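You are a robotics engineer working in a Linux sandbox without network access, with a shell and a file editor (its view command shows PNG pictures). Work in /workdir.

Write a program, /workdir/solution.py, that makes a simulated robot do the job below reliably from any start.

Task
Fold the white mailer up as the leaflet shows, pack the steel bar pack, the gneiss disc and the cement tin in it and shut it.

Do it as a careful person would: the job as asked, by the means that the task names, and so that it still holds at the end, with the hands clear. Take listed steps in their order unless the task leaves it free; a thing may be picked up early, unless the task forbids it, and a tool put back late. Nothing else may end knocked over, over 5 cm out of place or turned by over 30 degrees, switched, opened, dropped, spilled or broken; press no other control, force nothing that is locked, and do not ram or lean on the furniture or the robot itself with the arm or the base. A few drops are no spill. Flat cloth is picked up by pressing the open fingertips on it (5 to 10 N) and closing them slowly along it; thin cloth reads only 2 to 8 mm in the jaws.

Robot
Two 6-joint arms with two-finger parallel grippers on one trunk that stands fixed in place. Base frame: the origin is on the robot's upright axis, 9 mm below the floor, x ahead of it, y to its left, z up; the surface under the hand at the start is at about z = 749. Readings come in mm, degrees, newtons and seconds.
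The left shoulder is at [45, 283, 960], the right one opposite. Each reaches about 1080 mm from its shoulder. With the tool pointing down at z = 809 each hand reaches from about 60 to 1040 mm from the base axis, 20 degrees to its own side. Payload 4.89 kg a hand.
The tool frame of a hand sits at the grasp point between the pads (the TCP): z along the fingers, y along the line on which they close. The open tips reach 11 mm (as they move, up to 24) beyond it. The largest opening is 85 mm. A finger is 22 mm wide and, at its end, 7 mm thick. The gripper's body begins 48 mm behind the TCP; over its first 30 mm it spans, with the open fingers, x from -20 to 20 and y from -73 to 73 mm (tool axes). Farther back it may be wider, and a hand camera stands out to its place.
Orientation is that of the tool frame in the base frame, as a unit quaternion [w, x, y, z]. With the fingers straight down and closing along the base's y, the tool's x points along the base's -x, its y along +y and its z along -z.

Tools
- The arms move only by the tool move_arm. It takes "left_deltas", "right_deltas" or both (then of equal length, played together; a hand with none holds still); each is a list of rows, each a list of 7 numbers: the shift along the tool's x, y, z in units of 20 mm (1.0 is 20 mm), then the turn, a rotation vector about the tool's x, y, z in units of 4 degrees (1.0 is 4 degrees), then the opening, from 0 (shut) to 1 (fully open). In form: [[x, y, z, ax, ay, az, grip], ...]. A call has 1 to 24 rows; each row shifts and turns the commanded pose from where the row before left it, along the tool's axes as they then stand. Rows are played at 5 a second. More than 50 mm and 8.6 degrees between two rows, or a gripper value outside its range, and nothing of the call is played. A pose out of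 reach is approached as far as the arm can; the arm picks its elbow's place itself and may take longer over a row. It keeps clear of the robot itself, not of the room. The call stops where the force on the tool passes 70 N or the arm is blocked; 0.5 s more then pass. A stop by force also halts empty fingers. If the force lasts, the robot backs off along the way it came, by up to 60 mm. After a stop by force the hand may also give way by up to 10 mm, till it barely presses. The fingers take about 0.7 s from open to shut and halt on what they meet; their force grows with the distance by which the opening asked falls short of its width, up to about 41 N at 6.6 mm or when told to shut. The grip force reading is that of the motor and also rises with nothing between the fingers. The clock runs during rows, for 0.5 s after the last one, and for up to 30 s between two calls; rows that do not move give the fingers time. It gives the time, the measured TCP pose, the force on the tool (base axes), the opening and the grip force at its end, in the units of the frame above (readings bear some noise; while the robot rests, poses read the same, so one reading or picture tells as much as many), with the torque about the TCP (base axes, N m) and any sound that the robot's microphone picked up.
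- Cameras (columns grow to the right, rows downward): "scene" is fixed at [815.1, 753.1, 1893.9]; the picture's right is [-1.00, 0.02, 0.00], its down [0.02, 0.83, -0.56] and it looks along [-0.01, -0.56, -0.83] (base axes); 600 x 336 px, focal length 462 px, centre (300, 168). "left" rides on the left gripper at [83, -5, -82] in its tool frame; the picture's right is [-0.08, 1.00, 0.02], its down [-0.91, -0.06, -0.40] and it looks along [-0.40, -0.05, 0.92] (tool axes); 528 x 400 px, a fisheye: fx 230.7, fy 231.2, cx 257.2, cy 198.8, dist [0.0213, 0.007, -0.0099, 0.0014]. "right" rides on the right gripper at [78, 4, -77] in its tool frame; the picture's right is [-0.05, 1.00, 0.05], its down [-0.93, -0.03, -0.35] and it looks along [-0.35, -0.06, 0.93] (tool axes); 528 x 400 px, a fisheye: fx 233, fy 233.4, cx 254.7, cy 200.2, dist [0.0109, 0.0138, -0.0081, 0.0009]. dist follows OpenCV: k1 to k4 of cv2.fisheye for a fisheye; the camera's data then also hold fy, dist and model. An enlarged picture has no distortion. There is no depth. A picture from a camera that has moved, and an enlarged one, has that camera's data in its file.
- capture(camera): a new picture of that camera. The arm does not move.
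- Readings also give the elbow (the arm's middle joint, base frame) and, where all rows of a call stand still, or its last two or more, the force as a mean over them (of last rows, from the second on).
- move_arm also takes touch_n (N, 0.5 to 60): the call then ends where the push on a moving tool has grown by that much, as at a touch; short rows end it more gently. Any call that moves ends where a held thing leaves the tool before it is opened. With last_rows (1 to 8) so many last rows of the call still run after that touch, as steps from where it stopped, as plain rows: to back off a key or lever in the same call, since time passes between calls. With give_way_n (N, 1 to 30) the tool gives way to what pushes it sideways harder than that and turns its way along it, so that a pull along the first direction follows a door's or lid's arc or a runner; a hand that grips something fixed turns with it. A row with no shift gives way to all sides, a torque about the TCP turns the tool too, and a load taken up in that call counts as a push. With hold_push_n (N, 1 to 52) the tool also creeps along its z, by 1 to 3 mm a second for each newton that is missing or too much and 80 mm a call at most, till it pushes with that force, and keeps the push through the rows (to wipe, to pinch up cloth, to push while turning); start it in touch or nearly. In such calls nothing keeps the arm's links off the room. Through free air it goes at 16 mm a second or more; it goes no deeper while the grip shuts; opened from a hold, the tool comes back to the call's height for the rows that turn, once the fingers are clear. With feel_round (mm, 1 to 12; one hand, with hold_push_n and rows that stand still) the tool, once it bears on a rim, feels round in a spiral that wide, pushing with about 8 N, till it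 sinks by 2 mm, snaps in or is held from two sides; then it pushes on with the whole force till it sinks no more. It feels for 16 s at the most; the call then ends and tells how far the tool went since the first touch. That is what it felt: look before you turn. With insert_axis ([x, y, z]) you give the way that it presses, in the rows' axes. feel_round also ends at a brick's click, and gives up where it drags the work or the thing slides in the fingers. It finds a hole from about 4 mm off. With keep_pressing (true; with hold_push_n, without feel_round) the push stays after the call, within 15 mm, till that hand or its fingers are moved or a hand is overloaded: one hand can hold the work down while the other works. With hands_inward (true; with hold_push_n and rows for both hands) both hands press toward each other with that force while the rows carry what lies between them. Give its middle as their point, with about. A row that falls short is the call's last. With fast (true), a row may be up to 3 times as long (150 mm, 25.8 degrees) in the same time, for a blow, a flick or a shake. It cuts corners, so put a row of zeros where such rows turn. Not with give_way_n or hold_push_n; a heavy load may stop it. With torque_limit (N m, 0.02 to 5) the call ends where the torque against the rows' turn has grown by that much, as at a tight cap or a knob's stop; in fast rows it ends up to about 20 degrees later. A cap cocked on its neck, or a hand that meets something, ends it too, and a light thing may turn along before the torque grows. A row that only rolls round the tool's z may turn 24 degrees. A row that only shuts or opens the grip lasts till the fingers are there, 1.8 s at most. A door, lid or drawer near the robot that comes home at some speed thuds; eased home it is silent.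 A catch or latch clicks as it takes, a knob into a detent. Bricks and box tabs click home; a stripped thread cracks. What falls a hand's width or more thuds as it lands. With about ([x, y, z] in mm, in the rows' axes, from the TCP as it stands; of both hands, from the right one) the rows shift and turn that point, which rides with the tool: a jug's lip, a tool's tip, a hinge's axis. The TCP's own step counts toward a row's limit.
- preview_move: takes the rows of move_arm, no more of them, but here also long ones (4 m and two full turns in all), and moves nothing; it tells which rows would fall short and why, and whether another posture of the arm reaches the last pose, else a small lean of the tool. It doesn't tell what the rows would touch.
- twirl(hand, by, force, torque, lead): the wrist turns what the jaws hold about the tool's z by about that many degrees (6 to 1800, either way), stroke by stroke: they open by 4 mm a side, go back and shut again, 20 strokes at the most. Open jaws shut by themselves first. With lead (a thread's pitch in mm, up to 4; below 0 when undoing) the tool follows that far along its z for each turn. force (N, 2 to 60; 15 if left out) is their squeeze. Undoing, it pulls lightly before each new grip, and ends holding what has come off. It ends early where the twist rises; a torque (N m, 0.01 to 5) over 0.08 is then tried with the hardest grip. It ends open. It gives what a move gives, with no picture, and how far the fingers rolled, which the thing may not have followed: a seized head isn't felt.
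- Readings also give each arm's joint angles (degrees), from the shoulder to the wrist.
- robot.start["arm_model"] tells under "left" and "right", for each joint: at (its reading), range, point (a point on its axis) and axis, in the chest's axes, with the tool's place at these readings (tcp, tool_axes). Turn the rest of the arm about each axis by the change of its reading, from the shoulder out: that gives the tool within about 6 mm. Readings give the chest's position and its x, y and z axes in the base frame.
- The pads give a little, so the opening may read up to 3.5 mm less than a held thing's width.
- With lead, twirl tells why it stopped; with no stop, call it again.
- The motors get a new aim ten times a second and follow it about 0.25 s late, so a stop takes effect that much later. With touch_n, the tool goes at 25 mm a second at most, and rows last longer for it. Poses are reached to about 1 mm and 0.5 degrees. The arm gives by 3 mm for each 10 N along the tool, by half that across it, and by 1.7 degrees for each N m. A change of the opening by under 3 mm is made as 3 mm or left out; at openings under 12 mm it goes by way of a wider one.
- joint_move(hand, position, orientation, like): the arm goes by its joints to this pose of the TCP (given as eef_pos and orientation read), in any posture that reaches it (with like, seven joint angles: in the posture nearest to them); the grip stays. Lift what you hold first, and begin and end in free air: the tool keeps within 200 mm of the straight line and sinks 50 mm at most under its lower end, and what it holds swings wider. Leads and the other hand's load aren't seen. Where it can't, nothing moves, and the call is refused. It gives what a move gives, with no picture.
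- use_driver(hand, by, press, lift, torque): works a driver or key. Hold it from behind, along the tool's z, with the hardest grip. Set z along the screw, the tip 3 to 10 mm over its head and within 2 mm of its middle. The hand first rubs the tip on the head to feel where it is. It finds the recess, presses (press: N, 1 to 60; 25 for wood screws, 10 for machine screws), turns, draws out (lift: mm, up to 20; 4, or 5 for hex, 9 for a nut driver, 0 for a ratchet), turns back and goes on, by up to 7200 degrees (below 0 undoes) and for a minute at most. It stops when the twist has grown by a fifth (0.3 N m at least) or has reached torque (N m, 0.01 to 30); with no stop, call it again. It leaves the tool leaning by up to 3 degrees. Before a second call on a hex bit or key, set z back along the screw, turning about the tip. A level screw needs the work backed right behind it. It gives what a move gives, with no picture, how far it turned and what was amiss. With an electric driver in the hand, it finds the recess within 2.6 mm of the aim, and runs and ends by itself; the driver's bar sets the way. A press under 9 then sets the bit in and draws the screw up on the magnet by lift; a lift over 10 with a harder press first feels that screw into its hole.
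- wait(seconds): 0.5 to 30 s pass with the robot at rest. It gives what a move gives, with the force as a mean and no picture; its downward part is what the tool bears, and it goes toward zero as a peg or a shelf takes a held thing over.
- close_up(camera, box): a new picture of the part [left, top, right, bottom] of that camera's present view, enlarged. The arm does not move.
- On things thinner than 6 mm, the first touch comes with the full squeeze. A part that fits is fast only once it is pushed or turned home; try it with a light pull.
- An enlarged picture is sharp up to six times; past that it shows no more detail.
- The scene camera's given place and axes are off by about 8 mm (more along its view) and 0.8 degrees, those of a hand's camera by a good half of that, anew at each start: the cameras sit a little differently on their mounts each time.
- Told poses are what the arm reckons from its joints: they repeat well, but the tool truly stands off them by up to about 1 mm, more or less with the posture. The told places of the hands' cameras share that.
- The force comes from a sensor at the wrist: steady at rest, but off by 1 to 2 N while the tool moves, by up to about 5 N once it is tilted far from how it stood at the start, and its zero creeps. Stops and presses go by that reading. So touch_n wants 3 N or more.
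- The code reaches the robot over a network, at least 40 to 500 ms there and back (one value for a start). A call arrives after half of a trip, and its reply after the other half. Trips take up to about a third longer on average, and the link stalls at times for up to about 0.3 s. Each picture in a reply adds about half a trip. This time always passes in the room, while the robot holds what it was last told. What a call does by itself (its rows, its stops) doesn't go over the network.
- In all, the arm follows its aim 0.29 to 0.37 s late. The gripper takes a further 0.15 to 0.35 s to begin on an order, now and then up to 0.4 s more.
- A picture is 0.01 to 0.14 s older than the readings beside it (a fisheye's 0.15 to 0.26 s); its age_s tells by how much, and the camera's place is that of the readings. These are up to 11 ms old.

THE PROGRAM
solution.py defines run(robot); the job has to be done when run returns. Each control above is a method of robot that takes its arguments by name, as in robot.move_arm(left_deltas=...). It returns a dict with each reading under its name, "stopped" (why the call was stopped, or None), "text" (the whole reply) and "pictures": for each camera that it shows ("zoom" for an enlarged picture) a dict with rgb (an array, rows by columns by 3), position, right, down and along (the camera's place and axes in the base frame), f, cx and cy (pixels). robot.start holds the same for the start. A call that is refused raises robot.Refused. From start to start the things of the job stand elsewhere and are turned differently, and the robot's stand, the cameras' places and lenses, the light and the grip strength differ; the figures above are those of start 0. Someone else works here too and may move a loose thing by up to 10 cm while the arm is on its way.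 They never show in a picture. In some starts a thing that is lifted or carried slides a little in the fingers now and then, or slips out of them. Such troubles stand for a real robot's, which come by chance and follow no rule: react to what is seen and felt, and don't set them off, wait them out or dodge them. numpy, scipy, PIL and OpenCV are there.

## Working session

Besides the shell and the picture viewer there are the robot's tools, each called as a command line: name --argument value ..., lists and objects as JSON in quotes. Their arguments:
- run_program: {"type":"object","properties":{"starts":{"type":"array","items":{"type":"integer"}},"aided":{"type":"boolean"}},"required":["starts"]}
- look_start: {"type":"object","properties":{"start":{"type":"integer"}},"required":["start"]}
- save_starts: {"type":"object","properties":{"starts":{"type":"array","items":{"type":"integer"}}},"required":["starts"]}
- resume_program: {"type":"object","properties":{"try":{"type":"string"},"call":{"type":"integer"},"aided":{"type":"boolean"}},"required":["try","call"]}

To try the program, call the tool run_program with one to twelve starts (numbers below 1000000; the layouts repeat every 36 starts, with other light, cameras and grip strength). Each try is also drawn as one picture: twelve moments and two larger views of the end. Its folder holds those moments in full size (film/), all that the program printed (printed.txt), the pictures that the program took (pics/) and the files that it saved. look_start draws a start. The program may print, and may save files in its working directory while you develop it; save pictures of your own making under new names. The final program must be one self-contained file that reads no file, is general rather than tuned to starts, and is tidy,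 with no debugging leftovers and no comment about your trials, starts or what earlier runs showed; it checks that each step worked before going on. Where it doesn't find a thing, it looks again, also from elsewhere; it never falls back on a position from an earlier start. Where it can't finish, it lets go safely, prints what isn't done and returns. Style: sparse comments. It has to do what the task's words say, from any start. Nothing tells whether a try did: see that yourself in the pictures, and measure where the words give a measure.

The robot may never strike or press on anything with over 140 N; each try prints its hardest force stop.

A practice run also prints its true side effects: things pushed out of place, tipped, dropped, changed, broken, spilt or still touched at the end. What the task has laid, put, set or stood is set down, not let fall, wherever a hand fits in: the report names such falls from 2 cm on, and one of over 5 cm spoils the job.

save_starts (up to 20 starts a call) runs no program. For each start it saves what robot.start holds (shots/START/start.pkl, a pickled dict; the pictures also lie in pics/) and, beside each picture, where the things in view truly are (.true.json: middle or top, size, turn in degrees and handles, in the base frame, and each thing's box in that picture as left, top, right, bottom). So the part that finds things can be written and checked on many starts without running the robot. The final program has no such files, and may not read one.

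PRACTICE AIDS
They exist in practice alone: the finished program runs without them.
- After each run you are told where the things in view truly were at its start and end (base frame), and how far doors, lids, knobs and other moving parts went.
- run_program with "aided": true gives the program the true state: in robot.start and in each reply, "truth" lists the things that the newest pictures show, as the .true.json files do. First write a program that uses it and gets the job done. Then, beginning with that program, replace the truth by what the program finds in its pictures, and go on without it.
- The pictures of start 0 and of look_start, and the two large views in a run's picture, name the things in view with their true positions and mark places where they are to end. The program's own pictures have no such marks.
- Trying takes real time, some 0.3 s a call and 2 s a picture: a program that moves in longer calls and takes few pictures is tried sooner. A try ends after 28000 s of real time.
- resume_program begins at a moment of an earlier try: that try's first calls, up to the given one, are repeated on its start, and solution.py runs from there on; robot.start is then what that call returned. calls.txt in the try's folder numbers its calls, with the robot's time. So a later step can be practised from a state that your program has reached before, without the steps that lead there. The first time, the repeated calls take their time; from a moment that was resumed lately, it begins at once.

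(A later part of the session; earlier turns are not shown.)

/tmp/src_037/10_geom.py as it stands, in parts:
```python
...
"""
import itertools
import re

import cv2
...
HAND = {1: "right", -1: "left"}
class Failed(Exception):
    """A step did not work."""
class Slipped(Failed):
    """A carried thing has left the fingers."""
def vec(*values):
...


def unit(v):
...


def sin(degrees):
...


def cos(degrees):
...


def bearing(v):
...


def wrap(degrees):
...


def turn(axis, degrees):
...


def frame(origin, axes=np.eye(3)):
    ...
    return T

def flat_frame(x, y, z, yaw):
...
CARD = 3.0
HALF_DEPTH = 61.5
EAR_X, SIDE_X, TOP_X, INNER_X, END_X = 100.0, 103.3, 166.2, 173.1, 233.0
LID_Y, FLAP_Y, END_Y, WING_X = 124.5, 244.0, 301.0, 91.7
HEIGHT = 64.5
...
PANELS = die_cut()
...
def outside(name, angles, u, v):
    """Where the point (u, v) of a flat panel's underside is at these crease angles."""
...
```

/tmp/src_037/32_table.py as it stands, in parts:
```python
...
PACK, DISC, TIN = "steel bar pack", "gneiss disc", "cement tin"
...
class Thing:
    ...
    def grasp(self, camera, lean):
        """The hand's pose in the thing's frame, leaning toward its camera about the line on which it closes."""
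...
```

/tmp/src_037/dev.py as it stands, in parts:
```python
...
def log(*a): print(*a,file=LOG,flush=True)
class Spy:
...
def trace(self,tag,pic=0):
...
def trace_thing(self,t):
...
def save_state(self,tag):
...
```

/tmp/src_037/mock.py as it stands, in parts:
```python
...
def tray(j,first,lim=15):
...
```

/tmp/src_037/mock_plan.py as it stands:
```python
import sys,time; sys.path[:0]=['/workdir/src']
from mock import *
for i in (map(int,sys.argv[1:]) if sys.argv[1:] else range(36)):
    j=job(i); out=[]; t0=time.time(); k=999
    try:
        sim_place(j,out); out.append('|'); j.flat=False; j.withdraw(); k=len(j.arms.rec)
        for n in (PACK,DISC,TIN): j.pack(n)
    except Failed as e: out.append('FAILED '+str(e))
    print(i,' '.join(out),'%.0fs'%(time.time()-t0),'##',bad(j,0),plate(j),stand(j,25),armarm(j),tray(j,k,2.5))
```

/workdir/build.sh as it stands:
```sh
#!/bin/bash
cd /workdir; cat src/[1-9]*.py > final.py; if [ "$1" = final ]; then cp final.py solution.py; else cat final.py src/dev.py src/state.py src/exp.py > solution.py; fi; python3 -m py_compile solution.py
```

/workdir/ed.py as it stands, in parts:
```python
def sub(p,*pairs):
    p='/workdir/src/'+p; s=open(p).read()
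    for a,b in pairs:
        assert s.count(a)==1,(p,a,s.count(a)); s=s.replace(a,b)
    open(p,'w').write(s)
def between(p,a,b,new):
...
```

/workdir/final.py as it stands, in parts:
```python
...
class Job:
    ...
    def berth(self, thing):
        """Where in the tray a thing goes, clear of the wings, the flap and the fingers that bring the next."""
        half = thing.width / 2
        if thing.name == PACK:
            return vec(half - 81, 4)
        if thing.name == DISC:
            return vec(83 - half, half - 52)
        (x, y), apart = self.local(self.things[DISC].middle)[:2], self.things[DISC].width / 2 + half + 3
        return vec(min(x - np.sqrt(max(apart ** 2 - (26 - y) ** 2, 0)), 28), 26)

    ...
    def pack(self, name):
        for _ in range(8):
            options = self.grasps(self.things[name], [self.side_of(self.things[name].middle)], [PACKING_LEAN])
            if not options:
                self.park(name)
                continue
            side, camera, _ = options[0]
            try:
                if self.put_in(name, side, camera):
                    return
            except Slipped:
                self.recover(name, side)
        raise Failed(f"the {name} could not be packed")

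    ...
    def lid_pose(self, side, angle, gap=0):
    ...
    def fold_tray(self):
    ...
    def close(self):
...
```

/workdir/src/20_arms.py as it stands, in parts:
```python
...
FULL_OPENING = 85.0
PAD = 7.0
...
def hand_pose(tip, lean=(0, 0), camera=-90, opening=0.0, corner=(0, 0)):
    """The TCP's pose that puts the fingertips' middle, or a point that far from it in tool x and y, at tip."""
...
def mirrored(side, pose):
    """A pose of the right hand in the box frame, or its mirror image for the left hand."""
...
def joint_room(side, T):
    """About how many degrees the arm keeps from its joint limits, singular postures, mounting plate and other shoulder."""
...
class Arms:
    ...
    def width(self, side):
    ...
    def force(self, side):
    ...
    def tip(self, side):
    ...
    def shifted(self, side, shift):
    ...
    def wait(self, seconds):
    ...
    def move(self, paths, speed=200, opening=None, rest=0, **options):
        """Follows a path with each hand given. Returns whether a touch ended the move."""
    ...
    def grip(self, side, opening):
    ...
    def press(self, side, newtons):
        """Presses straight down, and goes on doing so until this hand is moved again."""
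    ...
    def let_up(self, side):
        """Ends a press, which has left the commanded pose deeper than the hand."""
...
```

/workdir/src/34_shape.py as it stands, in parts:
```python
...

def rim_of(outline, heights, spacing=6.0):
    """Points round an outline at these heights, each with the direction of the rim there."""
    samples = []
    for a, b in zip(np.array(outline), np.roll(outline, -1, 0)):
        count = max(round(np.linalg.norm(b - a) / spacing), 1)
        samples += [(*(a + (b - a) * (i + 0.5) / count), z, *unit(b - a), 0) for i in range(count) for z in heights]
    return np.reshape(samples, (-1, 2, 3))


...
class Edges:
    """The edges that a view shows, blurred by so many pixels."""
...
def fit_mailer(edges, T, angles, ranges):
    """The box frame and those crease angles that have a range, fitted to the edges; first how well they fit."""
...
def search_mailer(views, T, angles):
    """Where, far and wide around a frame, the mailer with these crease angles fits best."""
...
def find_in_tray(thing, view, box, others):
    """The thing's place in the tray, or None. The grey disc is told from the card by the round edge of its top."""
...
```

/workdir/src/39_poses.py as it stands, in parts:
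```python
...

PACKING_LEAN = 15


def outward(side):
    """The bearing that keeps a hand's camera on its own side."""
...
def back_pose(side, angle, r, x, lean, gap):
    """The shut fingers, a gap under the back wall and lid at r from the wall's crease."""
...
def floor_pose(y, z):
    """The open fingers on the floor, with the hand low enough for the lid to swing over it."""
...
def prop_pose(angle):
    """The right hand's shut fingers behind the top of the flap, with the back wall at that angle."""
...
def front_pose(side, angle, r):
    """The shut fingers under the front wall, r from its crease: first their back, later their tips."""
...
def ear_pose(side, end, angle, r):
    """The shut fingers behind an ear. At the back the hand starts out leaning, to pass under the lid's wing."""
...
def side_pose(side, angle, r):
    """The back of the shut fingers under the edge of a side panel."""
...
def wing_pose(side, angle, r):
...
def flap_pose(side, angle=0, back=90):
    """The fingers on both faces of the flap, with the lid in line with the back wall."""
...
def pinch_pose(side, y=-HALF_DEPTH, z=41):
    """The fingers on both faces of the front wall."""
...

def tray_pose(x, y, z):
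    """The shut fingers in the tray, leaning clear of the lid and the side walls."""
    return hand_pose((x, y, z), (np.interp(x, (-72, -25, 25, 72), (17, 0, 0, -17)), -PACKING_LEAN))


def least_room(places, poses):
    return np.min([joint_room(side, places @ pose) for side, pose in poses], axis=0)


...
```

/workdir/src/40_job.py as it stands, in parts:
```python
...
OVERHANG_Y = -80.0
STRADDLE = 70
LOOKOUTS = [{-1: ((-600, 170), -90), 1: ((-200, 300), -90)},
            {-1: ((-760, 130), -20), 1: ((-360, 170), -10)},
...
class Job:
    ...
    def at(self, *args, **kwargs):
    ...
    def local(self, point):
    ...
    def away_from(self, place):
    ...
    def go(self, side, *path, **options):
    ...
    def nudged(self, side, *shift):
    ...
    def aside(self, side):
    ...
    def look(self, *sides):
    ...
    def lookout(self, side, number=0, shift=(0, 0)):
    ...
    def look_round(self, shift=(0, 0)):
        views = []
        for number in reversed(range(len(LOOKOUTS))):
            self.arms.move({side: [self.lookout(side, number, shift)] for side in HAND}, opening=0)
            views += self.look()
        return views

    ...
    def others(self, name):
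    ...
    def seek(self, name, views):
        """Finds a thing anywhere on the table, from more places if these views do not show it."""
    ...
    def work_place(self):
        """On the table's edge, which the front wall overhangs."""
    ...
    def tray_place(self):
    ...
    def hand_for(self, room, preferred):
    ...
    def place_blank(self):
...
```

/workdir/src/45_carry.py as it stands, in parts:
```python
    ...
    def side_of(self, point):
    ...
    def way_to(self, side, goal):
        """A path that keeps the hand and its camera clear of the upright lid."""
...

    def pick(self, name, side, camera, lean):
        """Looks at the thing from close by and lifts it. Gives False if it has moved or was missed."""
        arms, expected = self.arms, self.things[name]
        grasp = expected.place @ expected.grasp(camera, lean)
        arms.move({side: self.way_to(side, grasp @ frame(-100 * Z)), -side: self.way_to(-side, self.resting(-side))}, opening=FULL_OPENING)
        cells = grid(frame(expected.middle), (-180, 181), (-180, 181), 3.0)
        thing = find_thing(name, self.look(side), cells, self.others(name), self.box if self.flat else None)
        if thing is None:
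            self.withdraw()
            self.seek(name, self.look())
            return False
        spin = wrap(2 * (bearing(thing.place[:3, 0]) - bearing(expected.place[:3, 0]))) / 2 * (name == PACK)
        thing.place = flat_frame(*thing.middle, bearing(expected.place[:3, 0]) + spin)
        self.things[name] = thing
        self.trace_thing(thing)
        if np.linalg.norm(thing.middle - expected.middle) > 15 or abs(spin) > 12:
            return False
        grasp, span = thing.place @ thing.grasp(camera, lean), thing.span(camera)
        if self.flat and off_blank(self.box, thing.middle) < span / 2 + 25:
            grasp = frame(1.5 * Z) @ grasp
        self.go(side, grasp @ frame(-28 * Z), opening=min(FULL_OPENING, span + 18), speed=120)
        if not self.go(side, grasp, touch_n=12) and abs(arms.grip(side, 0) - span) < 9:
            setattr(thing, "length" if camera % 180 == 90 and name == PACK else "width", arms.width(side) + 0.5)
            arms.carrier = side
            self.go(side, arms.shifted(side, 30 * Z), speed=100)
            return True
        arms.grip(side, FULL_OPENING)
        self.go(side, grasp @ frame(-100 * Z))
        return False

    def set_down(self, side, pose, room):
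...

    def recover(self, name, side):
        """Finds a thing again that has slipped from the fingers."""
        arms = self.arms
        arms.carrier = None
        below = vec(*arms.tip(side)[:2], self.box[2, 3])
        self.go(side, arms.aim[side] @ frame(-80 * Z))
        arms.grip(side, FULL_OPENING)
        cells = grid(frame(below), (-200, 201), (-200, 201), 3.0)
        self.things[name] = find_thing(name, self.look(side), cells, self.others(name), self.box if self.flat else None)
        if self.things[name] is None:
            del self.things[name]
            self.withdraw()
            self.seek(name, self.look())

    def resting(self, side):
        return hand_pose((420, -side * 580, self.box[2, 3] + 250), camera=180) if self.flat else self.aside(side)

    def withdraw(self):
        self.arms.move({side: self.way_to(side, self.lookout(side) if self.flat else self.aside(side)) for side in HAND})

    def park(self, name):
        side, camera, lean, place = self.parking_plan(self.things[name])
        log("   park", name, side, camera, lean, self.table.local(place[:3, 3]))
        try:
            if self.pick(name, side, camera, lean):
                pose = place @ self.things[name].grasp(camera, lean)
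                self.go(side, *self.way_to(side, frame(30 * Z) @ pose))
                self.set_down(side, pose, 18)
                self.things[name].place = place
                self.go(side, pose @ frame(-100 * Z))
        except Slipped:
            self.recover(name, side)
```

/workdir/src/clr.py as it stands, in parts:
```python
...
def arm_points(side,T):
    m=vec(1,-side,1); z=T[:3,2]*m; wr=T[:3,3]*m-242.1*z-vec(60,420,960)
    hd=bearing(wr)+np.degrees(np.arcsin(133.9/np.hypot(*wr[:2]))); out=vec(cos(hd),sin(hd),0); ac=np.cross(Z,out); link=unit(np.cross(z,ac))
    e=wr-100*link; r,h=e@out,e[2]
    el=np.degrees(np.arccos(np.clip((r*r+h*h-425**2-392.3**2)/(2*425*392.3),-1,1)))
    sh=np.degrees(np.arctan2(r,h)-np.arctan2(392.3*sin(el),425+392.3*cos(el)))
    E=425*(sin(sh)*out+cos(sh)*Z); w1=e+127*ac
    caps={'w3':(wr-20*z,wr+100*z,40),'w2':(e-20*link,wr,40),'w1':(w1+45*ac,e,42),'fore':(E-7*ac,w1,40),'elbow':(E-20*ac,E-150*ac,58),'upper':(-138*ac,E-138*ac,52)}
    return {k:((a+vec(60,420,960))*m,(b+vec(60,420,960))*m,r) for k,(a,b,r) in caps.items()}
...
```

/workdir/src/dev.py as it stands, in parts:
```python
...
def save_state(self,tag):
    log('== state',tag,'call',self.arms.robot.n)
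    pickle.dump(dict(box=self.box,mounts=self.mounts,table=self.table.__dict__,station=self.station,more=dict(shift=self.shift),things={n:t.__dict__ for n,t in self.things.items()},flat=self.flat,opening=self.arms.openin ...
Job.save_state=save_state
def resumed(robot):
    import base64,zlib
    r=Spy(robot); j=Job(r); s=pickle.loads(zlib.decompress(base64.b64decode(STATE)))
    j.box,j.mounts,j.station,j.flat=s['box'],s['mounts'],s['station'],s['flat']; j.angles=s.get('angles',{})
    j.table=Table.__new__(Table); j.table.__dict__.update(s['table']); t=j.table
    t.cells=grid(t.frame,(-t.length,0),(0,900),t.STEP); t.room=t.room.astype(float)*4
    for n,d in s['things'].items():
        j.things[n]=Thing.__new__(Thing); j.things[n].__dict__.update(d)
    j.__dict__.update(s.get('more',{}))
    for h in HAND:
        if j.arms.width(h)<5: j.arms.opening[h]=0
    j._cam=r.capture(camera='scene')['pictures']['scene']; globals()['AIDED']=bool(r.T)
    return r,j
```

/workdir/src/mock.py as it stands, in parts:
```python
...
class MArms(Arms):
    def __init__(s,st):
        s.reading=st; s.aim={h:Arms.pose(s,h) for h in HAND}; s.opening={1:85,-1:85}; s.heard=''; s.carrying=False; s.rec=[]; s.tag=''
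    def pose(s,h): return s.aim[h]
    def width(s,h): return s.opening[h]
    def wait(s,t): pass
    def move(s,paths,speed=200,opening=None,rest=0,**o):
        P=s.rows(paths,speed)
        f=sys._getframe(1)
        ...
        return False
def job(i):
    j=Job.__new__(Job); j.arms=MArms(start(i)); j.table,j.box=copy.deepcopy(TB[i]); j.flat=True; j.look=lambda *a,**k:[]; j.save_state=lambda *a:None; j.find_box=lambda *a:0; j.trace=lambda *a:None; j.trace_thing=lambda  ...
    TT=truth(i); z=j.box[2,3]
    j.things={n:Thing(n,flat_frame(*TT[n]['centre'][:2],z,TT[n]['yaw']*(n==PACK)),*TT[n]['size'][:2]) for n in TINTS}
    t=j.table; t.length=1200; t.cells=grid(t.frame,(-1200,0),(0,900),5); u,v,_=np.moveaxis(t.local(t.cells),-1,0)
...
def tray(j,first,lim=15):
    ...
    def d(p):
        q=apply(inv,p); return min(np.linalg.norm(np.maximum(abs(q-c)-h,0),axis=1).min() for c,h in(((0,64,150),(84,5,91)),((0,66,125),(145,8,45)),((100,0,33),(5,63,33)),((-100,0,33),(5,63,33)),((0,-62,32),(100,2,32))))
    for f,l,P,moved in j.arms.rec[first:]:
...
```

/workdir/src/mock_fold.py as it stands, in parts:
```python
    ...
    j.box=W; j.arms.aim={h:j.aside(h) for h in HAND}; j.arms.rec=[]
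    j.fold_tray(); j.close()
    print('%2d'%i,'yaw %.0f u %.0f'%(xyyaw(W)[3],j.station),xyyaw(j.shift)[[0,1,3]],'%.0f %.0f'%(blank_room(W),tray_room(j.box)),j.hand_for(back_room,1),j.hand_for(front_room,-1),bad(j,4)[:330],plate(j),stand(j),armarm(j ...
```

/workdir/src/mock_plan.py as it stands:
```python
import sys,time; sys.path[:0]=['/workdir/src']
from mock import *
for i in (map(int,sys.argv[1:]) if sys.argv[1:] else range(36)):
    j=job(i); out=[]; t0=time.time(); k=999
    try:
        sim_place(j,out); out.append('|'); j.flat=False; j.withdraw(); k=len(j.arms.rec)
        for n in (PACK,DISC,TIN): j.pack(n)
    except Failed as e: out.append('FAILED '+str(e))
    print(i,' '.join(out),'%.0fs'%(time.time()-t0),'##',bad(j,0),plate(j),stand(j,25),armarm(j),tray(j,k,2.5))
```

```bash
cd /workdir && cat > src/50_fold.py <<'EOF'

    # ------------------------------------------------------------ folding the tray

    def raise_back(self, side):
        """Tips the blank over the table's edge to get a finger under the lid, then bends the back wall over."""
        arms = self.arms

        def finger(*args):
            return self.box @ mirrored(side, hand_pose(*args))

        def push(*args):
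            return self.box @ back_pose(side, *args)

        def presser(y, z):
            return self.at((0, y, z), opening=FULL_OPENING, corner=(-11, 0))
        self.go(-side, presser(-110, 90), presser(-110, 15), opening=FULL_OPENING)
        self.go(side, finger((140, 280, 110), (30, 10), 10), finger((110, 285, 24), (42, 20), 25), opening=0)
        self.go(-side, presser(-110, -8), speed=25)
        self.trace("tipped")
        self.go(side, finger((68, 264, 24), (42, 20), 25), speed=100)
        self.go(-side, presser(-108, 30), self.box @ floor_pose(-36, 40), self.box @ floor_pose(-36, 6), speed=70)
        arms.press(-side, 35)
        self.trace("pressed")
        self.go(side, *[push(a, 203 - a / 6, 68, (42, 20), 30 - a / 4) for a in range(20, 100, 10)],
                push(105, 170, 50, (30, 25), 7), push(114, 110, 25, (15, 25), 7), push(114, 52, 5, (5, 25), 7),
                push(128, 52, 0, (0, 18), 6), push(142, 50, 0, (0, 10), 3), push(152, 48, 0, (0, 5), 3), speed=130)
        arms.wait(7)
        self.trace("held")
        self.go(side, push(120, 52, 0, (0, 25), 7), finger((10, 100, 70), (5, 32), 0), finger((90, 160, 110), (15, 22), 0),
                finger((240, 150, 170), (15, 10), -45), self.aside(side))
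        arms.let_up(-side)
        self.go(-side, self.nudged(-side, 0, -20, 50))
        self.angles["back"] = 82

    def hold_floor(self, side, y, lean):
        hold = dict(lean=(side * lean, 0), corner=(0, -side * PAD))
        self.go(side, self.at((side * 72, -3, 110), **hold), *[self.at((side * 35, y, z), **hold) for z in (28, 6)], opening=0)
        self.arms.press(side, 35)

    def leave_floor(self, side):
        self.arms.let_up(side)
        self.go(side, self.nudged(side, side * 30, -5, 70))

    def raise_front(self, side):
        def push(angle, r=50):
            return self.box @ front_pose(side, angle, r)
        self.hold_floor(-side, 14, 22)
        self.go(side, frame(80 * Z) @ push(0, 74), frame(15 * Z) @ push(0, 74), push(-2, 68), opening=0)
        self.go(side, *[push(a, 61) for a in range(0, 70, 10)], *map(push, np.linspace(75, 150, 8)), speed=90)
        self.arms.wait(6)
        self.trace("held")
        self.go(side, push(110, 52), push(75, 62), self.at((side * 60, -130, 110), (0, -15), outward(side)), self.aside(side))
        self.leave_floor(-side)
        self.angles["front"] = 85

    def fold_ears(self, side):
        """Sweeps the ears well past square, so that they spring back to square."""
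        self.hold_floor(-side, 0, 25)
        for end, name in ((-1, "front ear"), (1, "back ear")):
            def sweep(angle, r=42):
                return self.box @ ear_pose(side, end, angle, r)
            self.go(side, frame(70 * Z) @ sweep(0, 105), sweep(-28, 88), opening=0)
            self.go(side, sweep(-35, 50), sweep(0, 47), *map(sweep, np.linspace(18, 163, 9)), speed=90)
            self.trace("ear")
            self.arms.wait(3)
            self.go(side, sweep(110), sweep(75), frame(25 * Z) @ sweep(55, 65), self.at((side * 190, 0, 110), (side * 25, 0)))
            self.angles[name, side] = 91
        self.leave_floor(-side)

    def pinch(self, side, pose):
        self.go(side, pose, opening=0, rest=4)
        if not 1.5 < self.arms.width(side) < 7:
            raise Failed("the card is not between the fingers")

    def pinch_front(self, side):
        """Takes the front wall between the fingers and sets it upright."""
        self.go(side, self.box @ pinch_pose(side, -70, 110), self.box @ pinch_pose(side, -68), opening=45)
        self.go(side, self.box @ pinch_pose(side, -66), opening=16, rest=2)
        self.pinch(side, self.box @ pinch_pose(side))
        self.trace("pinched")

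    def leave_front(self, side):
        self.arms.grip(side, 40)
        self.go(side, self.nudged(side, side * 30, 0, 70))

    def prop_back(self):
        """Holds the back wall upright with the right hand, so that its ear passes under the left wall's top."""
        start = min(self.angles["back"] - 13, 65)
        self.go(1, self.at((90, -30, 250), (25, 0), 0), frame(45 * Z) @ self.box @ prop_pose(85),
                frame(60 * Z) @ self.box @ prop_pose(start), self.box @ prop_pose(start), opening=0)
        self.go(1, *[self.box @ prop_pose(a) for a in np.linspace(start, 91, 5)], speed=80)
        self.trace("upright")

    def raise_side(self, side):
        """The other hand lifts the mailer by its front wall, for a finger to get under the side's edge."""
        def push(angle, r):
            return self.box @ side_pose(side, angle, r)
        held = pinch_pose(-side)
        self.pinch_front(-side)
        self.box = self.tray_place()
        self.go(-side, self.box @ held, speed=100)
        self.go(-side, self.box @ frame((34 if side < 0 else 20) * Z, turn(Y, -side * 5)) @ held, speed=80)
        self.trace("lifted")
        self.go(side, self.at((side * 262, 0, 110), (side * 15, 0)), push(14, 150), push(15, 131), opening=0)
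        self.go(-side, self.box @ held, speed=80)
        self.trace("lowered")
        self.go(side, *[push(a, 130) for a in range(20, 81, 10)], speed=120)

    def roll_side(self, side):
        """Raises a side wall, and rolls its inner half over with one finger while the other comes down outside it."""
        wide = 52

        def finger(x, z, lean=0):
            return self.at((side * x, 0, z), (-side * lean, -3), opening=wide, corner=(0, side * wide / 2))

        def rolled(angle):
            r, lean = (np.interp(angle, (90, 155), ends) for ends in ((41, 52), (0, 10)))
            angles = {("outer", side): 90, ("top", side): angle / 2, ("inner", side): angle / 2}
            point = outside(("inner", side), angles, side * (INNER_X + r), 0)
            return finger(side * point[0], point[2], lean)
        self.raise_side(side)
        self.arms.grip(side, wide)
        self.go(side, finger(112, 112), finger(88, 108), finger(68, 92), rolled(90), speed=70)
        self.trace("level")
        if side < 0:
            self.leave_front(1)
            self.prop_back()
        self.go(side, *map(rolled, (105, 120, 135, 148)), speed=60)
        self.go(side, self.at((side * 95, 0, 18), (-side * 10, -3), opening=30), opening=34, rest=2)
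        self.trace("near")
        self.latch(side)
        if side < 0:
            self.go(1, self.box @ prop_pose(80), frame(45 * Z) @ self.box @ prop_pose(80), self.above(1))
        else:
            self.leave_front(-1)
        square = ["front", "back"] + [(name, side) for name in ("front ear", "back ear", "outer", "top", "inner")]
        self.angles.update(dict.fromkeys(square, 90))

    def latch(self, side):
        """Squeezes the doubled wall and rocks the hand inward, which drags the inner wall's tabs down into their slots."""
        arms, upright = self.arms, self.at((side * 100, 0, 20), (0, -3), opening=10)
        arms.heard = ""
        for _ in range(3):
            arms.grip(side, 0)
            self.go(side, upright, speed=5)
            self.trace("righted")
            for lean in (8, 11, 14, 17, 20):
                if arms.heard.count("click") < 2:
                    pad_top = self.at((side * 104, 0, 58), (-side * lean, -3), opening=10, corner=(0, -side * (5 + 18 * sin(lean))))
                    self.go(side, pad_top @ frame(37 * Z), speed=10)
                    self.trace("lean")
            arms.grip(side, arms.width(side) + 5)
            self.go(side, upright, speed=20)
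            if arms.heard.count("click") >= 2:
                break
        arms.grip(side, 60)
        self.go(side, self.at((side * 100, 0, 85), (0, -3)), self.aside(side))

    def tamp(self, *sides):
        """Presses the inner walls fully down, and feels that their tops are level with the rim."""
        for side in sides:
            def finger(z):
                return self.at((side * 95, 0, z), (0, -3))
            self.go(side, finger(100), finger(72), opening=0)
            self.go(side, finger(56), speed=30, rest=2)
            self.trace("tamp")
            height = self.local(self.arms.tip(side))[2]
            self.go(side, finger(100), self.aside(side))
            if not HEIGHT - 4 < height < HEIGHT + 5:
                raise Failed("a side wall's tabs are not in their slots")
EOF
cat > src/60_pack.py <<'EOF'

    # ------------------------------------------------------------ packing

    def berth(self, thing):
        """Where in the tray a thing goes, clear of the wings, the flap and the fingers that bring the next."""
        half = thing.width / 2
        if thing.name == PACK:
            return vec(half - 80, 4)
        if thing.name == DISC:
            return vec(80 - half, -21)
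        pack, disc = self.things[PACK], self.things[DISC]
        (x, y), apart = self.local(disc.middle)[:2], disc.width / 2 + half + 2
        least = self.local(pack.middle)[0] + pack.width / 2 + 18 + half
        most = x - np.sqrt(max(apart ** 2 - (28 - y) ** 2, 0))
        return vec(np.clip((least + most) / 2, 12, 28), 28)

    def in_tray(self, thing):
        return not self.flat and (abs(self.local(thing.middle)[:2]) < (SIDE_X, HALF_DEPTH)).all()

    def look_in(self, thing):
        """Looks down into the tray with the left hand. Tells whether the thing lies in it."""
        self.go(-1, self.at((-30, 0, 130), (0, -5)), opening=FULL_OPENING, rest=2)
        view, = self.look(-1)
        fit, box, _ = fit_mailer([Edges(view)], self.box, self.angles, {})
        log("   top fit %.2f" % fit)
        if fit > LEAST_FIT:
            self.box = box
        place = find_in_tray(thing, view, self.box, self.others(thing.name))
        if place is not None:
            thing.place = place
        self.trace("looked in")
        self.trace_thing(thing)
        return place is not None

    def shove(self, thing, goal):
        """Pushes a thing along the tray's floor with the left hand's shut fingers."""
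        start = self.local(thing.middle)[:2]
        way = unit(goal - start)
        if thing.name == PACK:
            way, goal = vec(np.sign(way[0]), 0), vec(goal[0], start[1])

        def pusher(middle, gap, z):
            return self.box @ tray_pose(*middle - way * (thing.width / 2 + 13 + gap), z, wrap(2 * bearing(way)) / 2)
        self.go(-1, pusher(start, 5, 85), pusher(start, 5, 30), opening=0)
        if not self.go(-1, pusher(start, 5, 9), touch_n=10):
            self.go(-1, pusher(goal, 0, 9), speed=50)
            self.trace("pushed")
        self.go(-1, self.nudged(-1, *-4 * way, 0), self.nudged(-1, *-4 * way, 75))

    def stow(self, thing):
        """Shoves a thing that lies in the tray to its berth. Gives False if it is not in the tray."""
        for leeway in (3, 4, 6, 9):
            if not self.look_in(thing):
                return False
            off = (self.local(thing.middle)[:2] - self.berth(thing)) / {PACK: (1, 4), DISC: (1, 1), TIN: (15, 15)}[thing.name]
            if np.linalg.norm(off) < leeway:
                return True
            self.shove(thing, self.berth(thing))
        return self.look_in(thing)

    def put_in(self, thing, side):
        x, y = (side * 27, 4) if thing.name == PACK else (27, -19) if thing.name == DISC else self.berth(thing)

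        def over(x, y, z):
            return self.box @ flat_frame(x, y, z, -90) @ thing.grasp(0, PACKING_LEAN)
        self.go(side, *self.way_to(side, over(side * 250, -10, 30)), over(side * 175, -10, 78), over(x, -10, 78), over(x, y, 55))
        self.set_down(side, over(x, y, CARD), 8)
        thing.place = self.box @ flat_frame(x, y, CARD, -90)
        self.go(side, over(x, y, 30), speed=100)
        self.go(side, self.box @ tray_pose(side * 25, -10, 100), *[self.aside(1)] * (side > 0))

    def pack(self, name):
        for _ in range(10):
            thing, side = self.things[name], self.side_of(self.things[name].middle)
            try:
                if self.in_tray(thing):
                    if self.stow(thing):
                        return self.inspect()
                    raise Failed(f"the {name} is not in the tray")
                self.fetch()
                grasps = self.grasps(thing, [side], [PACKING_LEAN])
                if not grasps:
                    self.park(name)
                elif self.pick(name, *grasps[0]):
                    self.put_in(self.things[name], side)
            except Failed as error:
                log("!! failed:", error)
                self.recover(name)
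        raise Failed(f"the {name} could not be packed")
EOF
cat > src/70_lid.py <<'EOF'

    # ------------------------------------------------------------ the lid

    def above(self, side):
        return self.at((side * 200, -10, 260), (side * 20, -5), outward(side))

    def pinch_flap(self, side, back=90):
        pose = self.box @ flap_pose(side, 0, self.angles["back"] + 0.7 * self.angles["lid"])
        self.go(side, self.above(side), pose @ frame(-55 * Z), pose, opening=45)
        self.go(side, pose, opening=16, rest=2)
        self.pinch(side, self.box @ flap_pose(side, 0, back))
        self.trace("flap held")

    def leave_flap(self, side):
        self.arms.grip(side, 40)
        self.go(side, self.arms.aim[side] @ frame(-55 * Z), self.above(side))

    def fold_wing(self, side):
        def sweep(angle, r=42):
            return self.box @ wing_pose(side, angle, r)
        farthest = 164 if self.angles["wing", side] < 45 else 176
        self.pinch_flap(-side)
        self.go(side, frame(60 * Z) @ sweep(20, 110), sweep(-14, 85), sweep(-22), opening=0)
        self.go(side, *map(sweep, np.linspace(-10, farthest, 12)), speed=90)
        self.trace("wing")
        self.arms.wait(6)
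        self.go(side, sweep(140), sweep(100), sweep(70, 55), sweep(50, 110))
        self.leave_flap(-side)
        self.angles["wing", side] = 95

    def hold_rim(self):
        def finger(x, z):
            return self.at((-x, 0, z), (-20, 0), outward(-1), corner=(-4, 0))
        self.go(-1, finger(165, 106), finger(105, 78), finger(105, 69), opening=0)
        self.arms.press(-1, 20)
        self.trace("rim held")

    def leave_rim(self):
        self.arms.let_up(-1)
        self.go(-1, self.nudged(-1, -60, 0, 30))

    def fold_flap(self):
        self.pinch_flap(1)
        self.hold_rim()
        self.go(1, *[self.box @ flap_pose(1, a) for a in np.linspace(10, 88, 8)])
        self.trace("flap")
        self.arms.wait(4)
        self.go(1, *[self.box @ flap_pose(1, a) for a in (75, 62, 50)])
        self.leave_flap(1)
        self.leave_rim()
        self.angles["flap"] = 49

    def crease_lid(self):
        """Bends the lid down once with the flap outside, after which it stays half shut."""
        def push(angle, gap=0):
            return self.box @ lid_pose(angle, gap)
        self.hold_rim()
        self.go(1, self.at((190, 100, 215), (10, 5), 0), frame(25 * Z) @ push(0, 25), push(0, 10), opening=0)
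        self.go(1, push(10), push(25), speed=80)
        if self.go(1, push(35), push(45), push(55), touch_n=8):
            raise Failed("a wing has caught on the rim")
        self.go(1, push(65), push(75), push(84), speed=80)
        self.trace("lid 84")
        self.arms.wait(4)
        self.go(1, push(70), push(55), push(40), frame(35 * Z) @ push(40), self.above(1))
        self.leave_rim()
        self.angles["lid"] = 49

    def shut_lid(self):
        """Curls the flap in behind the front wall with one finger, and presses the lid home with the other."""
        def rear_finger(y, z):
            return self.at((15, y, z), (0, 0), 0, STRADDLE, (0, -STRADDLE / 2))
        self.hold_rim()
        tucked = self.angles["lid"] > 70
        if tucked:
            self.go(1, self.above(1), rear_finger(0, 130), opening=STRADDLE)
        else:
            start = self.box @ tuck_pose(self.angles["lid"] - 2, self.angles["flap"], 49)
            self.go(1, self.above(1), frame(45 * Z) @ start, opening=STRADDLE)
            self.go(1, start, speed=100)
            self.trace("straddle")
            for stage in ((51, 73, 45), (52, 95, 42), (53, 116, 41), (62, 116, 40), (68, 111, 39)):
                self.go(1, self.box @ tuck_pose(*stage), speed=40)
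                self.trace("tuck %d %d" % stage[:2])
        self.go(1, rear_finger(0, 74), speed=40)
        self.trace("over")
        self.go(1, rear_finger(-35, 69), speed=40)
        self.trace("near")
        self.go(1, rear_finger(-40, 54), speed=10, touch_n=15 if tucked else 7)
        self.trace("home")
        self.arms.wait(5)
        self.go(1, self.nudged(1, 0, 0, 100))
        self.leave_rim()
        self.angles.update({"lid": 90, "flap": 90})
EOF
cat > src/80_run.py <<'EOF'

    # ------------------------------------------------------------ checking and recovering

    def inspect(self, creases=()):
        """Withdraws the hands, and finds the mailer's place and the angles of these creases anew."""
        loose = ["lid", "flap"] + ["back", "front"] * (self.angles["outer", -1] < 45)
        ranges = {name: self.angles[name] + vec(-12, 13) for name in loose}
        ranges.update(dict.fromkeys(creases, (-12, 121)))
        for stand in (self.aside, self.lookout):
            self.arms.move({side: self.way_to(side, stand(side)) for side in HAND}, opening=0, rest=1)
            views = self.look()
            edges = [Edges(view) for view in views]
            fits = [fit_mailer(edges, T, self.angles, ranges) for T in (self.box, search_mailer(views, self.box, self.angles))]
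            fit, box, angles = fits[int(fits[1][0] > fits[0][0] + 0.03)]
            log("   fits %.2f %.2f" % (fits[0][0], fits[1][0]), {n: round(float(angles[n])) for n in ranges})
            if fit > LEAST_FIT:
                self.box, self.angles = box, angles
                self.trace("inspected")
                return
        raise Failed("the mailer was lost from sight")

    def fetch(self):
        """Brings the mailer back if it has been moved, by its front wall or, before that is up, by its flap."""
        place = self.tray_place() if self.angles["outer", -1] > 45 else self.work_place()
        by_front = self.angles["front"] > 60
        if self.away_from(place) < (25 if by_front else 14) or self.angles["flap"] > 20:
            return
        log("!! fetch")
        if self.flat:
            return self.place_blank()
        held = {side: pinch_pose(side) if by_front else flap_pose(side, 0, self.angles["back"]) for side in HAND}
        side = max(HAND, key=lambda s: joint_room(s, np.array([self.box, place]) @ held[s]).min())
        self.pinch_front(side) if by_front else self.pinch_flap(side, self.angles["back"])
        self.box = place
        self.go(side, self.arms.shifted(side, 4 * Z), frame(4 * Z) @ place @ held[side], place @ held[side], speed=60)
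        self.leave_front(side) if by_front else self.leave_flap(side)
        self.inspect()

    def back_off(self):
        """Sets down or lets go of whatever the hands hold, and draws them back."""
        arms = self.arms
        for side in sorted(HAND, key=lambda s: s == arms.pressing):
            with contextlib.suppress(Failed, self.robot.Refused):
                if arms.pressing == side:
                    arms.let_up(side)
                if arms.carrier == side:
                    arms.carrier = None
                    if arms.width(side) > 30:
                        self.go(side, arms.shifted(side, (self.box[2, 3] - arms.tip(side)[2]) * Z), touch_n=8)
                if arms.opening[side] < arms.width(side) - 1.5:
                    arms.grip(side, min(arms.width(side) + 14, FULL_OPENING))
                if arms.tip(side)[2] < arms.low + 160:
                    self.go(side, arms.aim[side] @ frame(-85 * Z), speed=80)

    def fold(self, least, action, *args):
        """Repeats an action until the creases are seen to stay bent by at least so much."""
        trouble = "the card did not stay folded"
        for _ in range(3):
            try:
                self.fetch()
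                action(*args)
            except Failed as error:
                log("!! failed:", error)
                trouble = error
                self.back_off()
            self.inspect(least)
            if all(self.angles[name] >= angle for name, angle in least.items()):
                return
            log("!! not folded")
        raise Failed(trouble)

    def steps(self):
        def wall(name, action, room, side):
            return lambda: self.fold({name: 70}, action, self.hand_for(room, side))
        yield "finding the mailer and the things", self.survey
        yield "laying the blank at the table's edge", self.place_blank
        yield "raising the back wall", wall("back", self.raise_back, back_room, 1)
        yield "raising the front wall", wall("front", self.raise_front, front_room, -1)
        for s in (-1, 1):
            yield f"folding the {HAND[s]} ears in", partial(self.fold, {("front ear", s): 78, ("back ear", s): 78}, self.fold_ears, s)
        for s in (-1, 1):
            yield f"rolling the {HAND[s]} wall over", partial(self.fold, {("outer", s): 82}, self.roll_side, s)
            yield "pressing its tabs home", partial(self.tamp, *{s, -1})
        for name in (PACK, DISC, TIN):
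            yield f"packing the {name}", partial(self.pack, name)
        for s in HAND:
            yield f"folding the {HAND[s]} wing", partial(self.fold, {("wing", s): 89}, self.fold_wing, s)
        yield "folding the flap", partial(self.fold, {"flap": 38}, self.fold_flap)
        yield "creasing the lid", partial(self.fold, {"lid": 38}, self.crease_lid)
        yield "shutting the lid", partial(self.fold, {"lid": 86}, self.shut_lid)


def run(robot):
    job = Job(robot)
    steps = list(job.steps())
    for number, (_, step) in enumerate(steps):
        try:
            step()
        except (Failed, robot.Refused) as error:
            job.back_off()
            print(f"Stopped: {error}. Not done:", "; ".join(name for name, _ in steps[number:]))
            return
    print("The mailer is folded, packed and shut.")
EOF
python3 - <<'EOF'
import sys; sys.path.insert(0,'/workdir')
from ed import *
sub('10_geom.py',("import itertools\nimport re\n","import contextlib\nimport itertools\nimport re\nfrom functools import partial\n"))
sub('34_shape.py',("def rim_of(outline","LEAST_FIT = 0.35\n\n\ndef rim_of(outline"))
sub('40_job.py',("STRADDLE = 70\n",""))
sub('39_poses.py',("PACKING_LEAN = 15\n","PACKING_LEAN = 15\nSTRADDLE = 70\n"),
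("def tray_pose(x, y, z):","def tray_pose(x, y, z, spin=0):"),("(17, 0, 0, -17)), -PACKING_LEAN))","(17, 0, 0, -17)), -PACKING_LEAN), spin - 90)"),
("def least_room(",'''def lid_pose(angle, gap):
    """The right hand's shut fingers, a gap behind the lid."""
    point = outside("lid", {"back": 90, "lid": angle}, 15, LID_Y + 100) + gap * vec(0, cos(angle), sin(angle))
    return hand_pose(point, (10, np.interp(angle, (0, 40), (12, 0))), 0, corner=(0, np.interp(angle, (20, 60), (12, PAD))))


def tuck_pose(lid, flap, r):
    """One of the right hand's open fingers on the flap, r from its crease, and the other on the lid."""
    angles = {"back": 90, "lid": lid, "flap": flap}
    behind = np.sqrt(STRADDLE ** 2 - (r * sin(flap)) ** 2) - r * cos(flap) - CARD
    front, rear = outside("flap", angles, 15, FLAP_Y + r), outside("lid", angles, 15, FLAP_Y - behind)
    return hand_pose(front, (0, -bearing((rear - front)[1:])), 0, STRADDLE, (0, STRADDLE / 2))


def least_room('''))
between('45_carry.py',"    def recover(self","    def resting(",'''    def recover(self, name):
        """Finds a thing again that has slipped from the fingers or had to be let go."""
        thing = self.things[name]
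        near_tray = not self.flat and min(abs(self.local(self.arms.tip(side))[:2]).max() for side in HAND) < 135
        self.back_off()
        if not self.flat:
            self.inspect()
        if not (near_tray and self.look_in(thing)):
            self.withdraw()
            self.seek(name, self.look())

''')
sub('45_carry.py',("self.way_to(side, self.lookout(side) if self.flat else self.aside(side))","self.way_to(side, self.lookout(side))"),
("for side in HAND})\n\n    def park","for side in HAND}, opening=0)\n\n    def park"),
("        except Slipped:\n            self.recover(name, side)","        except Failed as error:\n            log(\"!! failed:\", error)\n            self.recover(name)"))
EOF
grep -n "Slipped" src/[1-9]*.py
```

```text
src/10_geom.py:25:class Slipped(Failed):
src/20_arms.py:156:                raise Slipped("it slipped from the fingers")
src/45_carry.py:99:            raise Slipped("it slipped from the fingers")
```

```bash
cd /workdir && python3 - <<'EOF'
import sys; sys.path.insert(0,'/workdir')
from ed import *
sub('10_geom.py',('''class Slipped(Failed):
    """A carried thing has left the fingers."""


''',''))
sub('20_arms.py',('raise Slipped("it slipped','raise Failed("a thing slipped'))
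sub('45_carry.py',('raise Slipped("it slipped','raise Failed("a thing slipped'))
between('45_carry.py',"    def recover(self","    def resting(",'''    def recover(self, name):
        """Finds a thing again that has slipped from the fingers or had to be let go."""
        side = min(HAND, key=lambda s: self.arms.tip(s)[2])
        over_tray = not self.flat and abs(self.local(self.arms.tip(side))[:2]).max() < 135
        self.back_off()
        if over_tray:
            self.inspect()
            if self.look_in(self.things[name]):
                return
            self.withdraw()
        else:
            self.arms.grip(side, FULL_OPENING)
        self.seek(name, self.look())

''')
sub('45_carry.py',("        self.arms.move({side: self.way_to(side, self.lookout(side)) for side in HAND}, opening=0)","        self.travel({side: self.lookout(side) for side in HAND}, 0)"),
("        arms.move({side: self.way_to(side, grasp @ frame(-100 * Z)), -side: self.way_to(-side, self.resting(-side))}, opening=FULL_OPENING)","        self.travel({side: grasp @ frame(-100 * Z), -side: self.resting(-side)}, FULL_OPENING)"),
("    def pick(self",'''    def travel(self, goals, opening):
        self.arms.move({side: self.way_to(side, goal) for side, goal in goals.items()}, opening=opening, rest=1)

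    def pick(self'''))
sub('40_job.py',("            self.arms.move({side: [self.lookout(side, number, shift)] for side in HAND}, opening=0)","            self.travel({side: self.lookout(side, number, shift) for side in HAND}, 0)"))
sub('60_pack.py',("        self.go(-1, self.at((-30, 0, 130), (0, -5)), opening=FULL_OPENING, rest=2)","        self.travel({-1: self.at((-30, 0, 130), (0, -5)), 1: self.aside(1)}, FULL_OPENING)"))
sub('80_run.py',("            self.arms.move({side: self.way_to(side, stand(side)) for side in HAND}, opening=0, rest=1)","            self.travel({side: stand(side) for side in HAND}, 0)"))
sub('dev.py',("flat=self.flat,",""),("j.box,j.mounts,j.station,j.flat=s['box'],s['mounts'],s['station'],s['flat']; j.angles=s.get('angles',{})","j.box,j.mounts,j.station=s['box'],s['mounts'],s['station']; j.angles.update(s['angles']); j.arms.low=j.box[2,3]+85"))
sub('mock.py',("s.carrying=False;","s.carrier=s.pressing=None; s.low=850;"),
("    def wait(s,t): pass\n","    def wait(s,t): pass\n    def force(s,h): return vec(0,0,40 if s.pressing else 7)\n"),
("j.flat=True; j.look=lambda *a,**k:[];","j.angles=dict.fromkeys(PANELS,0.); j.robot=type('R',(),{'Refused':KeyboardInterrupt}); j.look=lambda *a,**k:[0]*len(a);"),
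("def job(i):",'''def pinch(j,side,pose): j.go(side,pose,opening=0)
Job.pinch=pinch
final.Edges=lambda v:v; final.fit_mailer=lambda e,T,a,r:(1,T,dict(a)); final.search_mailer=lambda v,T,a:T; final.find_in_tray=lambda t,*a:t.place; final.HEIGHT=57
_shove=Job.shove
def shove(j,t,goal): _shove(j,t,goal); t.place=j.box@flat_frame(*goal,CARD,-90)
Job.shove=shove
def recover(j,name): raise sys.exc_info()[1]
Job.recover=recover
def do_steps(j,a,b):
    for n,f in list(j.steps())[a:b]: f()
def job(i):'''))
sub('clr.py',("'w1':(w1+45*ac,e,42),","'w1':(w1+45*ac,e,42),'wb':(w1,w1,58),"))
sub('mock.py',("((0,64,150),(84,5,91))","((0,62,150),(87,3,91))"))
sub('mock_fold.py',("j.fold_tray(); j.close()","do_steps(j,2,10); do_steps(j,13,99)"))
sub('mock_plan.py',("j.flat=False; j.withdraw(); k=len(j.arms.rec)","j.angles.update(clr.TRAY); j.box=j.tray_place(); j.arms.aim={h:j.aside(h) for h in HAND}; k=len(j.arms.rec)"))
EOF
cat > src/exp_full.py <<'EOF'
def play(j,first=0,last=99):
    r=j.arms.robot
    try:
        for k,(n,f) in list(enumerate(j.steps()))[first:last]:
            log('--',k,n); f(); j.save_state(k+1)
            if k==0:
                log('station',j.station,'shift',j.shift[:2,3],round(bearing(j.shift[:3,0])))
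                if AIDED: log('z err %.1f'%(j.box[2,3]-r.box()[2,3]))
                for t in j.things.values(): j.trace_thing(t)
        j.trace('end',1); print('done')
    except Exception as e:
        log(traceback.format_exc()); j.trace('error',1); print('FAILED',n,e)
        if isinstance(e,Failed): j.back_off()
def run(robot):
    play(Job(Spy(robot)))
EOF
cp src/exp_full.py src/exp.py; ./build.sh && (timeout 550 python3 src/mock_fold.py $(seq 0 17) > /tmp/mf1.txt 2>&1 & timeout 550 python3 src/mock_fold.py $(seq 18 35) > /tmp/mf2.txt 2>&1; wait; cat /tmp/mf1.txt /tmp/mf2.txt | cut -c1-330)
```

```text
 0 yaw -133 u -565 [ 0. 18. 10.] 22 18 1 -1    
 1 yaw -135 u -605 [ 0. 27. 15.] 22 18 1 -1    
 2 yaw -98 u -320 [0. 9. 5.] 9 16 -1 1    
 3 yaw -133 u -585 [10. 18. 10.] 21 15 1 -1    
 4 yaw -124 u -580 [ 0. 18. 10.] 25 20 1 -1    
 5 yaw -128 u -490 [ 0. 18. 10.] 21 20 1 -1    
 6 yaw -136 u -525 [ 0. 27. 15.] 22 19 1 -1    
 7 yaw -97 u -255 [ 0. 19.  5.] 8 17 -1 1    
 8 yaw -138 u -515 [ 0. 37. 15.] 22 16 1 -1    
 9 yaw -123 u -530 [ 0. 18. 10.] 21 20 1 -1    
10 yaw -121 u -530 [ 0. 18. 10.] 17 20 1 -1    
11 yaw -127 u -565 [ 0. 18. 10.] 25 18 1 -1    
12 yaw -140 u -475 [ 0. 27. 15.] 16 21 1 -1    
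13 yaw -127 u -555 [ 0. 18. 10.] 28 19 1 -1    
14 yaw -144 u -470 [-10.  27.  15.] 6 15 1 -1    
15 yaw -103 u -315 [-10.   0.   0.] 15 15 -1 1    
16 yaw -126 u -595 [ 0. 18. 10.] 24 19 1 -1    
17 yaw -132 u -560 [ 0. 18. 10.] 24 18 1 -1    
18 yaw -122 u -510 [ 0. 18. 10.] 17 18 1 -1    
19 yaw -128 u -580 [ 0. 18. 10.] 26 18 1 -1    
20 yaw -139 u -550 [ 0. 35. 20.] 26 19 1 -1    
21 yaw -124 u -505 [ 0. 18. 10.] 18 18 1 -1    
22 yaw -130 u -585 [ 0. 18. 10.] 25 18 1 -1    
23 yaw -128 u -585 [ 0. 18. 10.] 30 19 1 -1    
24 yaw -139 u -550 [10. 37. 15.] 22 15 1 -1    
25 yaw -124 u -500 [ 0. 18. 10.] 19 18 1 -1    
26 yaw -123 u -535 [ 0. 18. 10.] 21 21 1 -1    
27 yaw -101 u -300 [ 0. 28. 10.] 6 15 -1 1    
28 yaw -97 u -265 [ 0. 29.  5.] 6 16 -1 1    
29 yaw -100 u -195 [-10.  69.   5.] 2 16 -1 1 fold_ears:1432l/near 2 fold_ears:1433l/near 3 raise_fro:1418r.hand/plate -3 raise_fro:1419r.hand/plate 11 raise_bac:1388r.hand/plate 15  
30 yaw -105 u -280 [ 0. 10.  0.] 16 18 -1 1    raise_bac:1391/w3-upper 19
31 yaw -121 u -470 [ 0. 18. 10.] 17 20 1 -1    
32 yaw -128 u -570 [ 0. 18. 10.] 25 19 1 -1    
33 yaw -140 u -510 [ 0. 35. 20.] 22 21 1 -1    
34 yaw -136 u -525 [ 0. 27. 15.] 22 20 1 -1    
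35 yaw -99 u -250 [-10.  39.   5.] 4 15 -1 1    
```

```bash
cd /workdir && (timeout 560 python3 src/mock_plan.py $(seq 0 17) > /tmp/mp1.txt 2>&1 & timeout 560 python3 src/mock_plan.py $(seq 18 35) > /tmp/mp2.txt 2>&1; wait; cat /tmp/mp1.txt /tmp/mp2.txt | sed 's/\[[^]]*\]//g' | cut -c1-300)
```

```text
0 Rdisc/0 Rtin/0 <wi,wi 8> Lpack/-28 | Lpack/15 Rdisc/15 Rtin/15 0s ##     
1 Rtin/0 Ldisc/15 <wi,wi 8> | Rpack/15 Ldisc/15 Rtin/15 0s ##     
2 Rpack/0 Rtin/0 <fl,fr 34> <wi,wi 15> | Rpack/15 Ldisc/15 Rtin/15 0s ##     
3 Rdisc/0 Ltin/0 <wi,wi 5> | Rpack/15 Rdisc/15 Ltin/15 0s ##     
4 Rpack/0 <wi,wi 11> | Rpack/15 Rdisc/15 Ltin/15 0s ##     
5 Rpack/0 Rdisc/0 <wi,fr 18> | Rpack/15 Rdisc/15 Ltin/15 0s ##     
6 Rtin/0 Rdisc/0 <wi,wi 8> Lpack/-28 | Lpack/15 Rdisc/15 Rtin/15 0s ##     
7 Rdisc/0 Ltin/0 <fr,wi 31> | Lpack/15 Rdisc/15 Rtin/15 0s ##     
8 Rtin/0 <wi,wi 11> | Rpack/15 Ldisc/15 Rtin/15 0s ##     
9 Rpack/0 Rtin/0 <wi,wi 16> | Rpack/15 Ldisc/15 Rtin/15 0s ##     
10 Rtin/0 Rdisc/0 <wi,wi 9> | Lpack/15 Rdisc/15 Rtin/15 0s ##     
11 Rdisc/0 Rpack/0 <wi,fr 23> | Rpack/15 Rdisc/15 Ltin/15 0s ##     
12 Rpack/0 Rdisc/0 <wi,wi 12> Ltin/-40 | Rpack/15 Rdisc/15 Ltin/15 0s ##     
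13 Rpack/0 Rtin/0 <wi,wi 5> | Rpack/15 Ldisc/15 Rtin/15 0s ##     
14 Rtin/0 Rdisc/0 <wi,wi 24> | Lpack/15 Rdisc/15 Rtin/15 0s ##     
15 Rpack/0 Rdisc/0 <wi,wi 24> | Rpack/15 Rdisc/15 Ltin/15 0s ##     
16 Rtin/0 <wi,wi 7> | Lpack/15 Rdisc/15 Rtin/15 0s ##     
17 Rpack/0 Rdisc/0 <wi,wi 11> Ltin/-40 | Rpack/15 Rdisc/15 Ltin/15 0s ##     
18 Rtin/0 <wi,wi 12> | Lpack/15 Rdisc/15 Rtin/15 0s ##     
19 Rtin/0 Rdisc/0 <wi,wi 15> | Lpack/15 Rdisc/15 Rtin/15 0s ##     
20 Rdisc/0 Rtin/0 <wi,fr 13> Lpack/24 | Lpack/15 Rdisc/15 Rtin/15 0s ##     
21 Rdisc/0 Rpack/0 <wi,wi 21> | Rpack/15 Rdisc/15 Ltin/15 0s ##     
22 Lpack/24 Rtin/0 <wi,wi 9> | Lpack/15 Rdisc/15 Rtin/15 0s ##     
23 Rpack/0 Rtin/0 <wi,wi 11> | Rpack/15 Ldisc/15 Rtin/15 0s ##     
24 Rpack/0 Rtin/0 <wi,wi 8> | Rpack/15 Ldisc/15 Rtin/15 0s ##     
25 Rtin/0 Rdisc/0 <wi,wi 15> | Lpack/15 Rdisc/15 Rtin/15 0s ##     
26 Rpack/0 <wi,wi 10> | Rpack/15 Rdisc/15 Ltin/15 0s ##     
27 Lpack/0 Ldisc/0 <fr,wi 44> | Lpack/15 Ldisc/15 Ltin/15 0s ##     
28 Rtin/0 Lpack/0 <wi,wi 25> | Rpack/15 Ldisc/15 Rtin/15 0s ##     
29 Lpack/0 Ltin/0 <wi,wi 28> | Lpack/15 Ldisc/15 Rtin/15 0s ##   put_in:1606l/stand 15  
30 Rtin/0 Rdisc/0 <fr,fl 41> <wi,wi 20> | Lpack/15 Rdisc/15 Rtin/15 0s ##     
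31 Rtin/0 Rpack/0 <wi,wi 21> | Rpack/15 Ldisc/15 Rtin/15 0s ##     
32 Rpack/0 Rdisc/0 <wi,wi 10> | Rpack/15 Rdisc/15 Ltin/15 0s ##     
33 Rdisc/0 Rtin/0 <wi,wi 10> | Lpack/15 Rdisc/15 Rtin/15 0s ##     
34 Rdisc/0 Rpack/0 <wi,wi 6> Ltin/24 | Rpack/15 Rdisc/15 Ltin/15 0s ##     
35 Ltin/0 Rdisc/0 <fr,wi 38> | Lpack/15 Rdisc/15 Rtin/15 0s ##     
```

```bash
cd /workdir && ./build.sh && tail -5 solution.py
```

```text
    except Exception as e:
        log(traceback.format_exc()); j.trace('error',1); print('FAILED',n,e)
        if isinstance(e,Failed): j.back_off()
def run(robot):
    play(Job(Spy(robot)))
```

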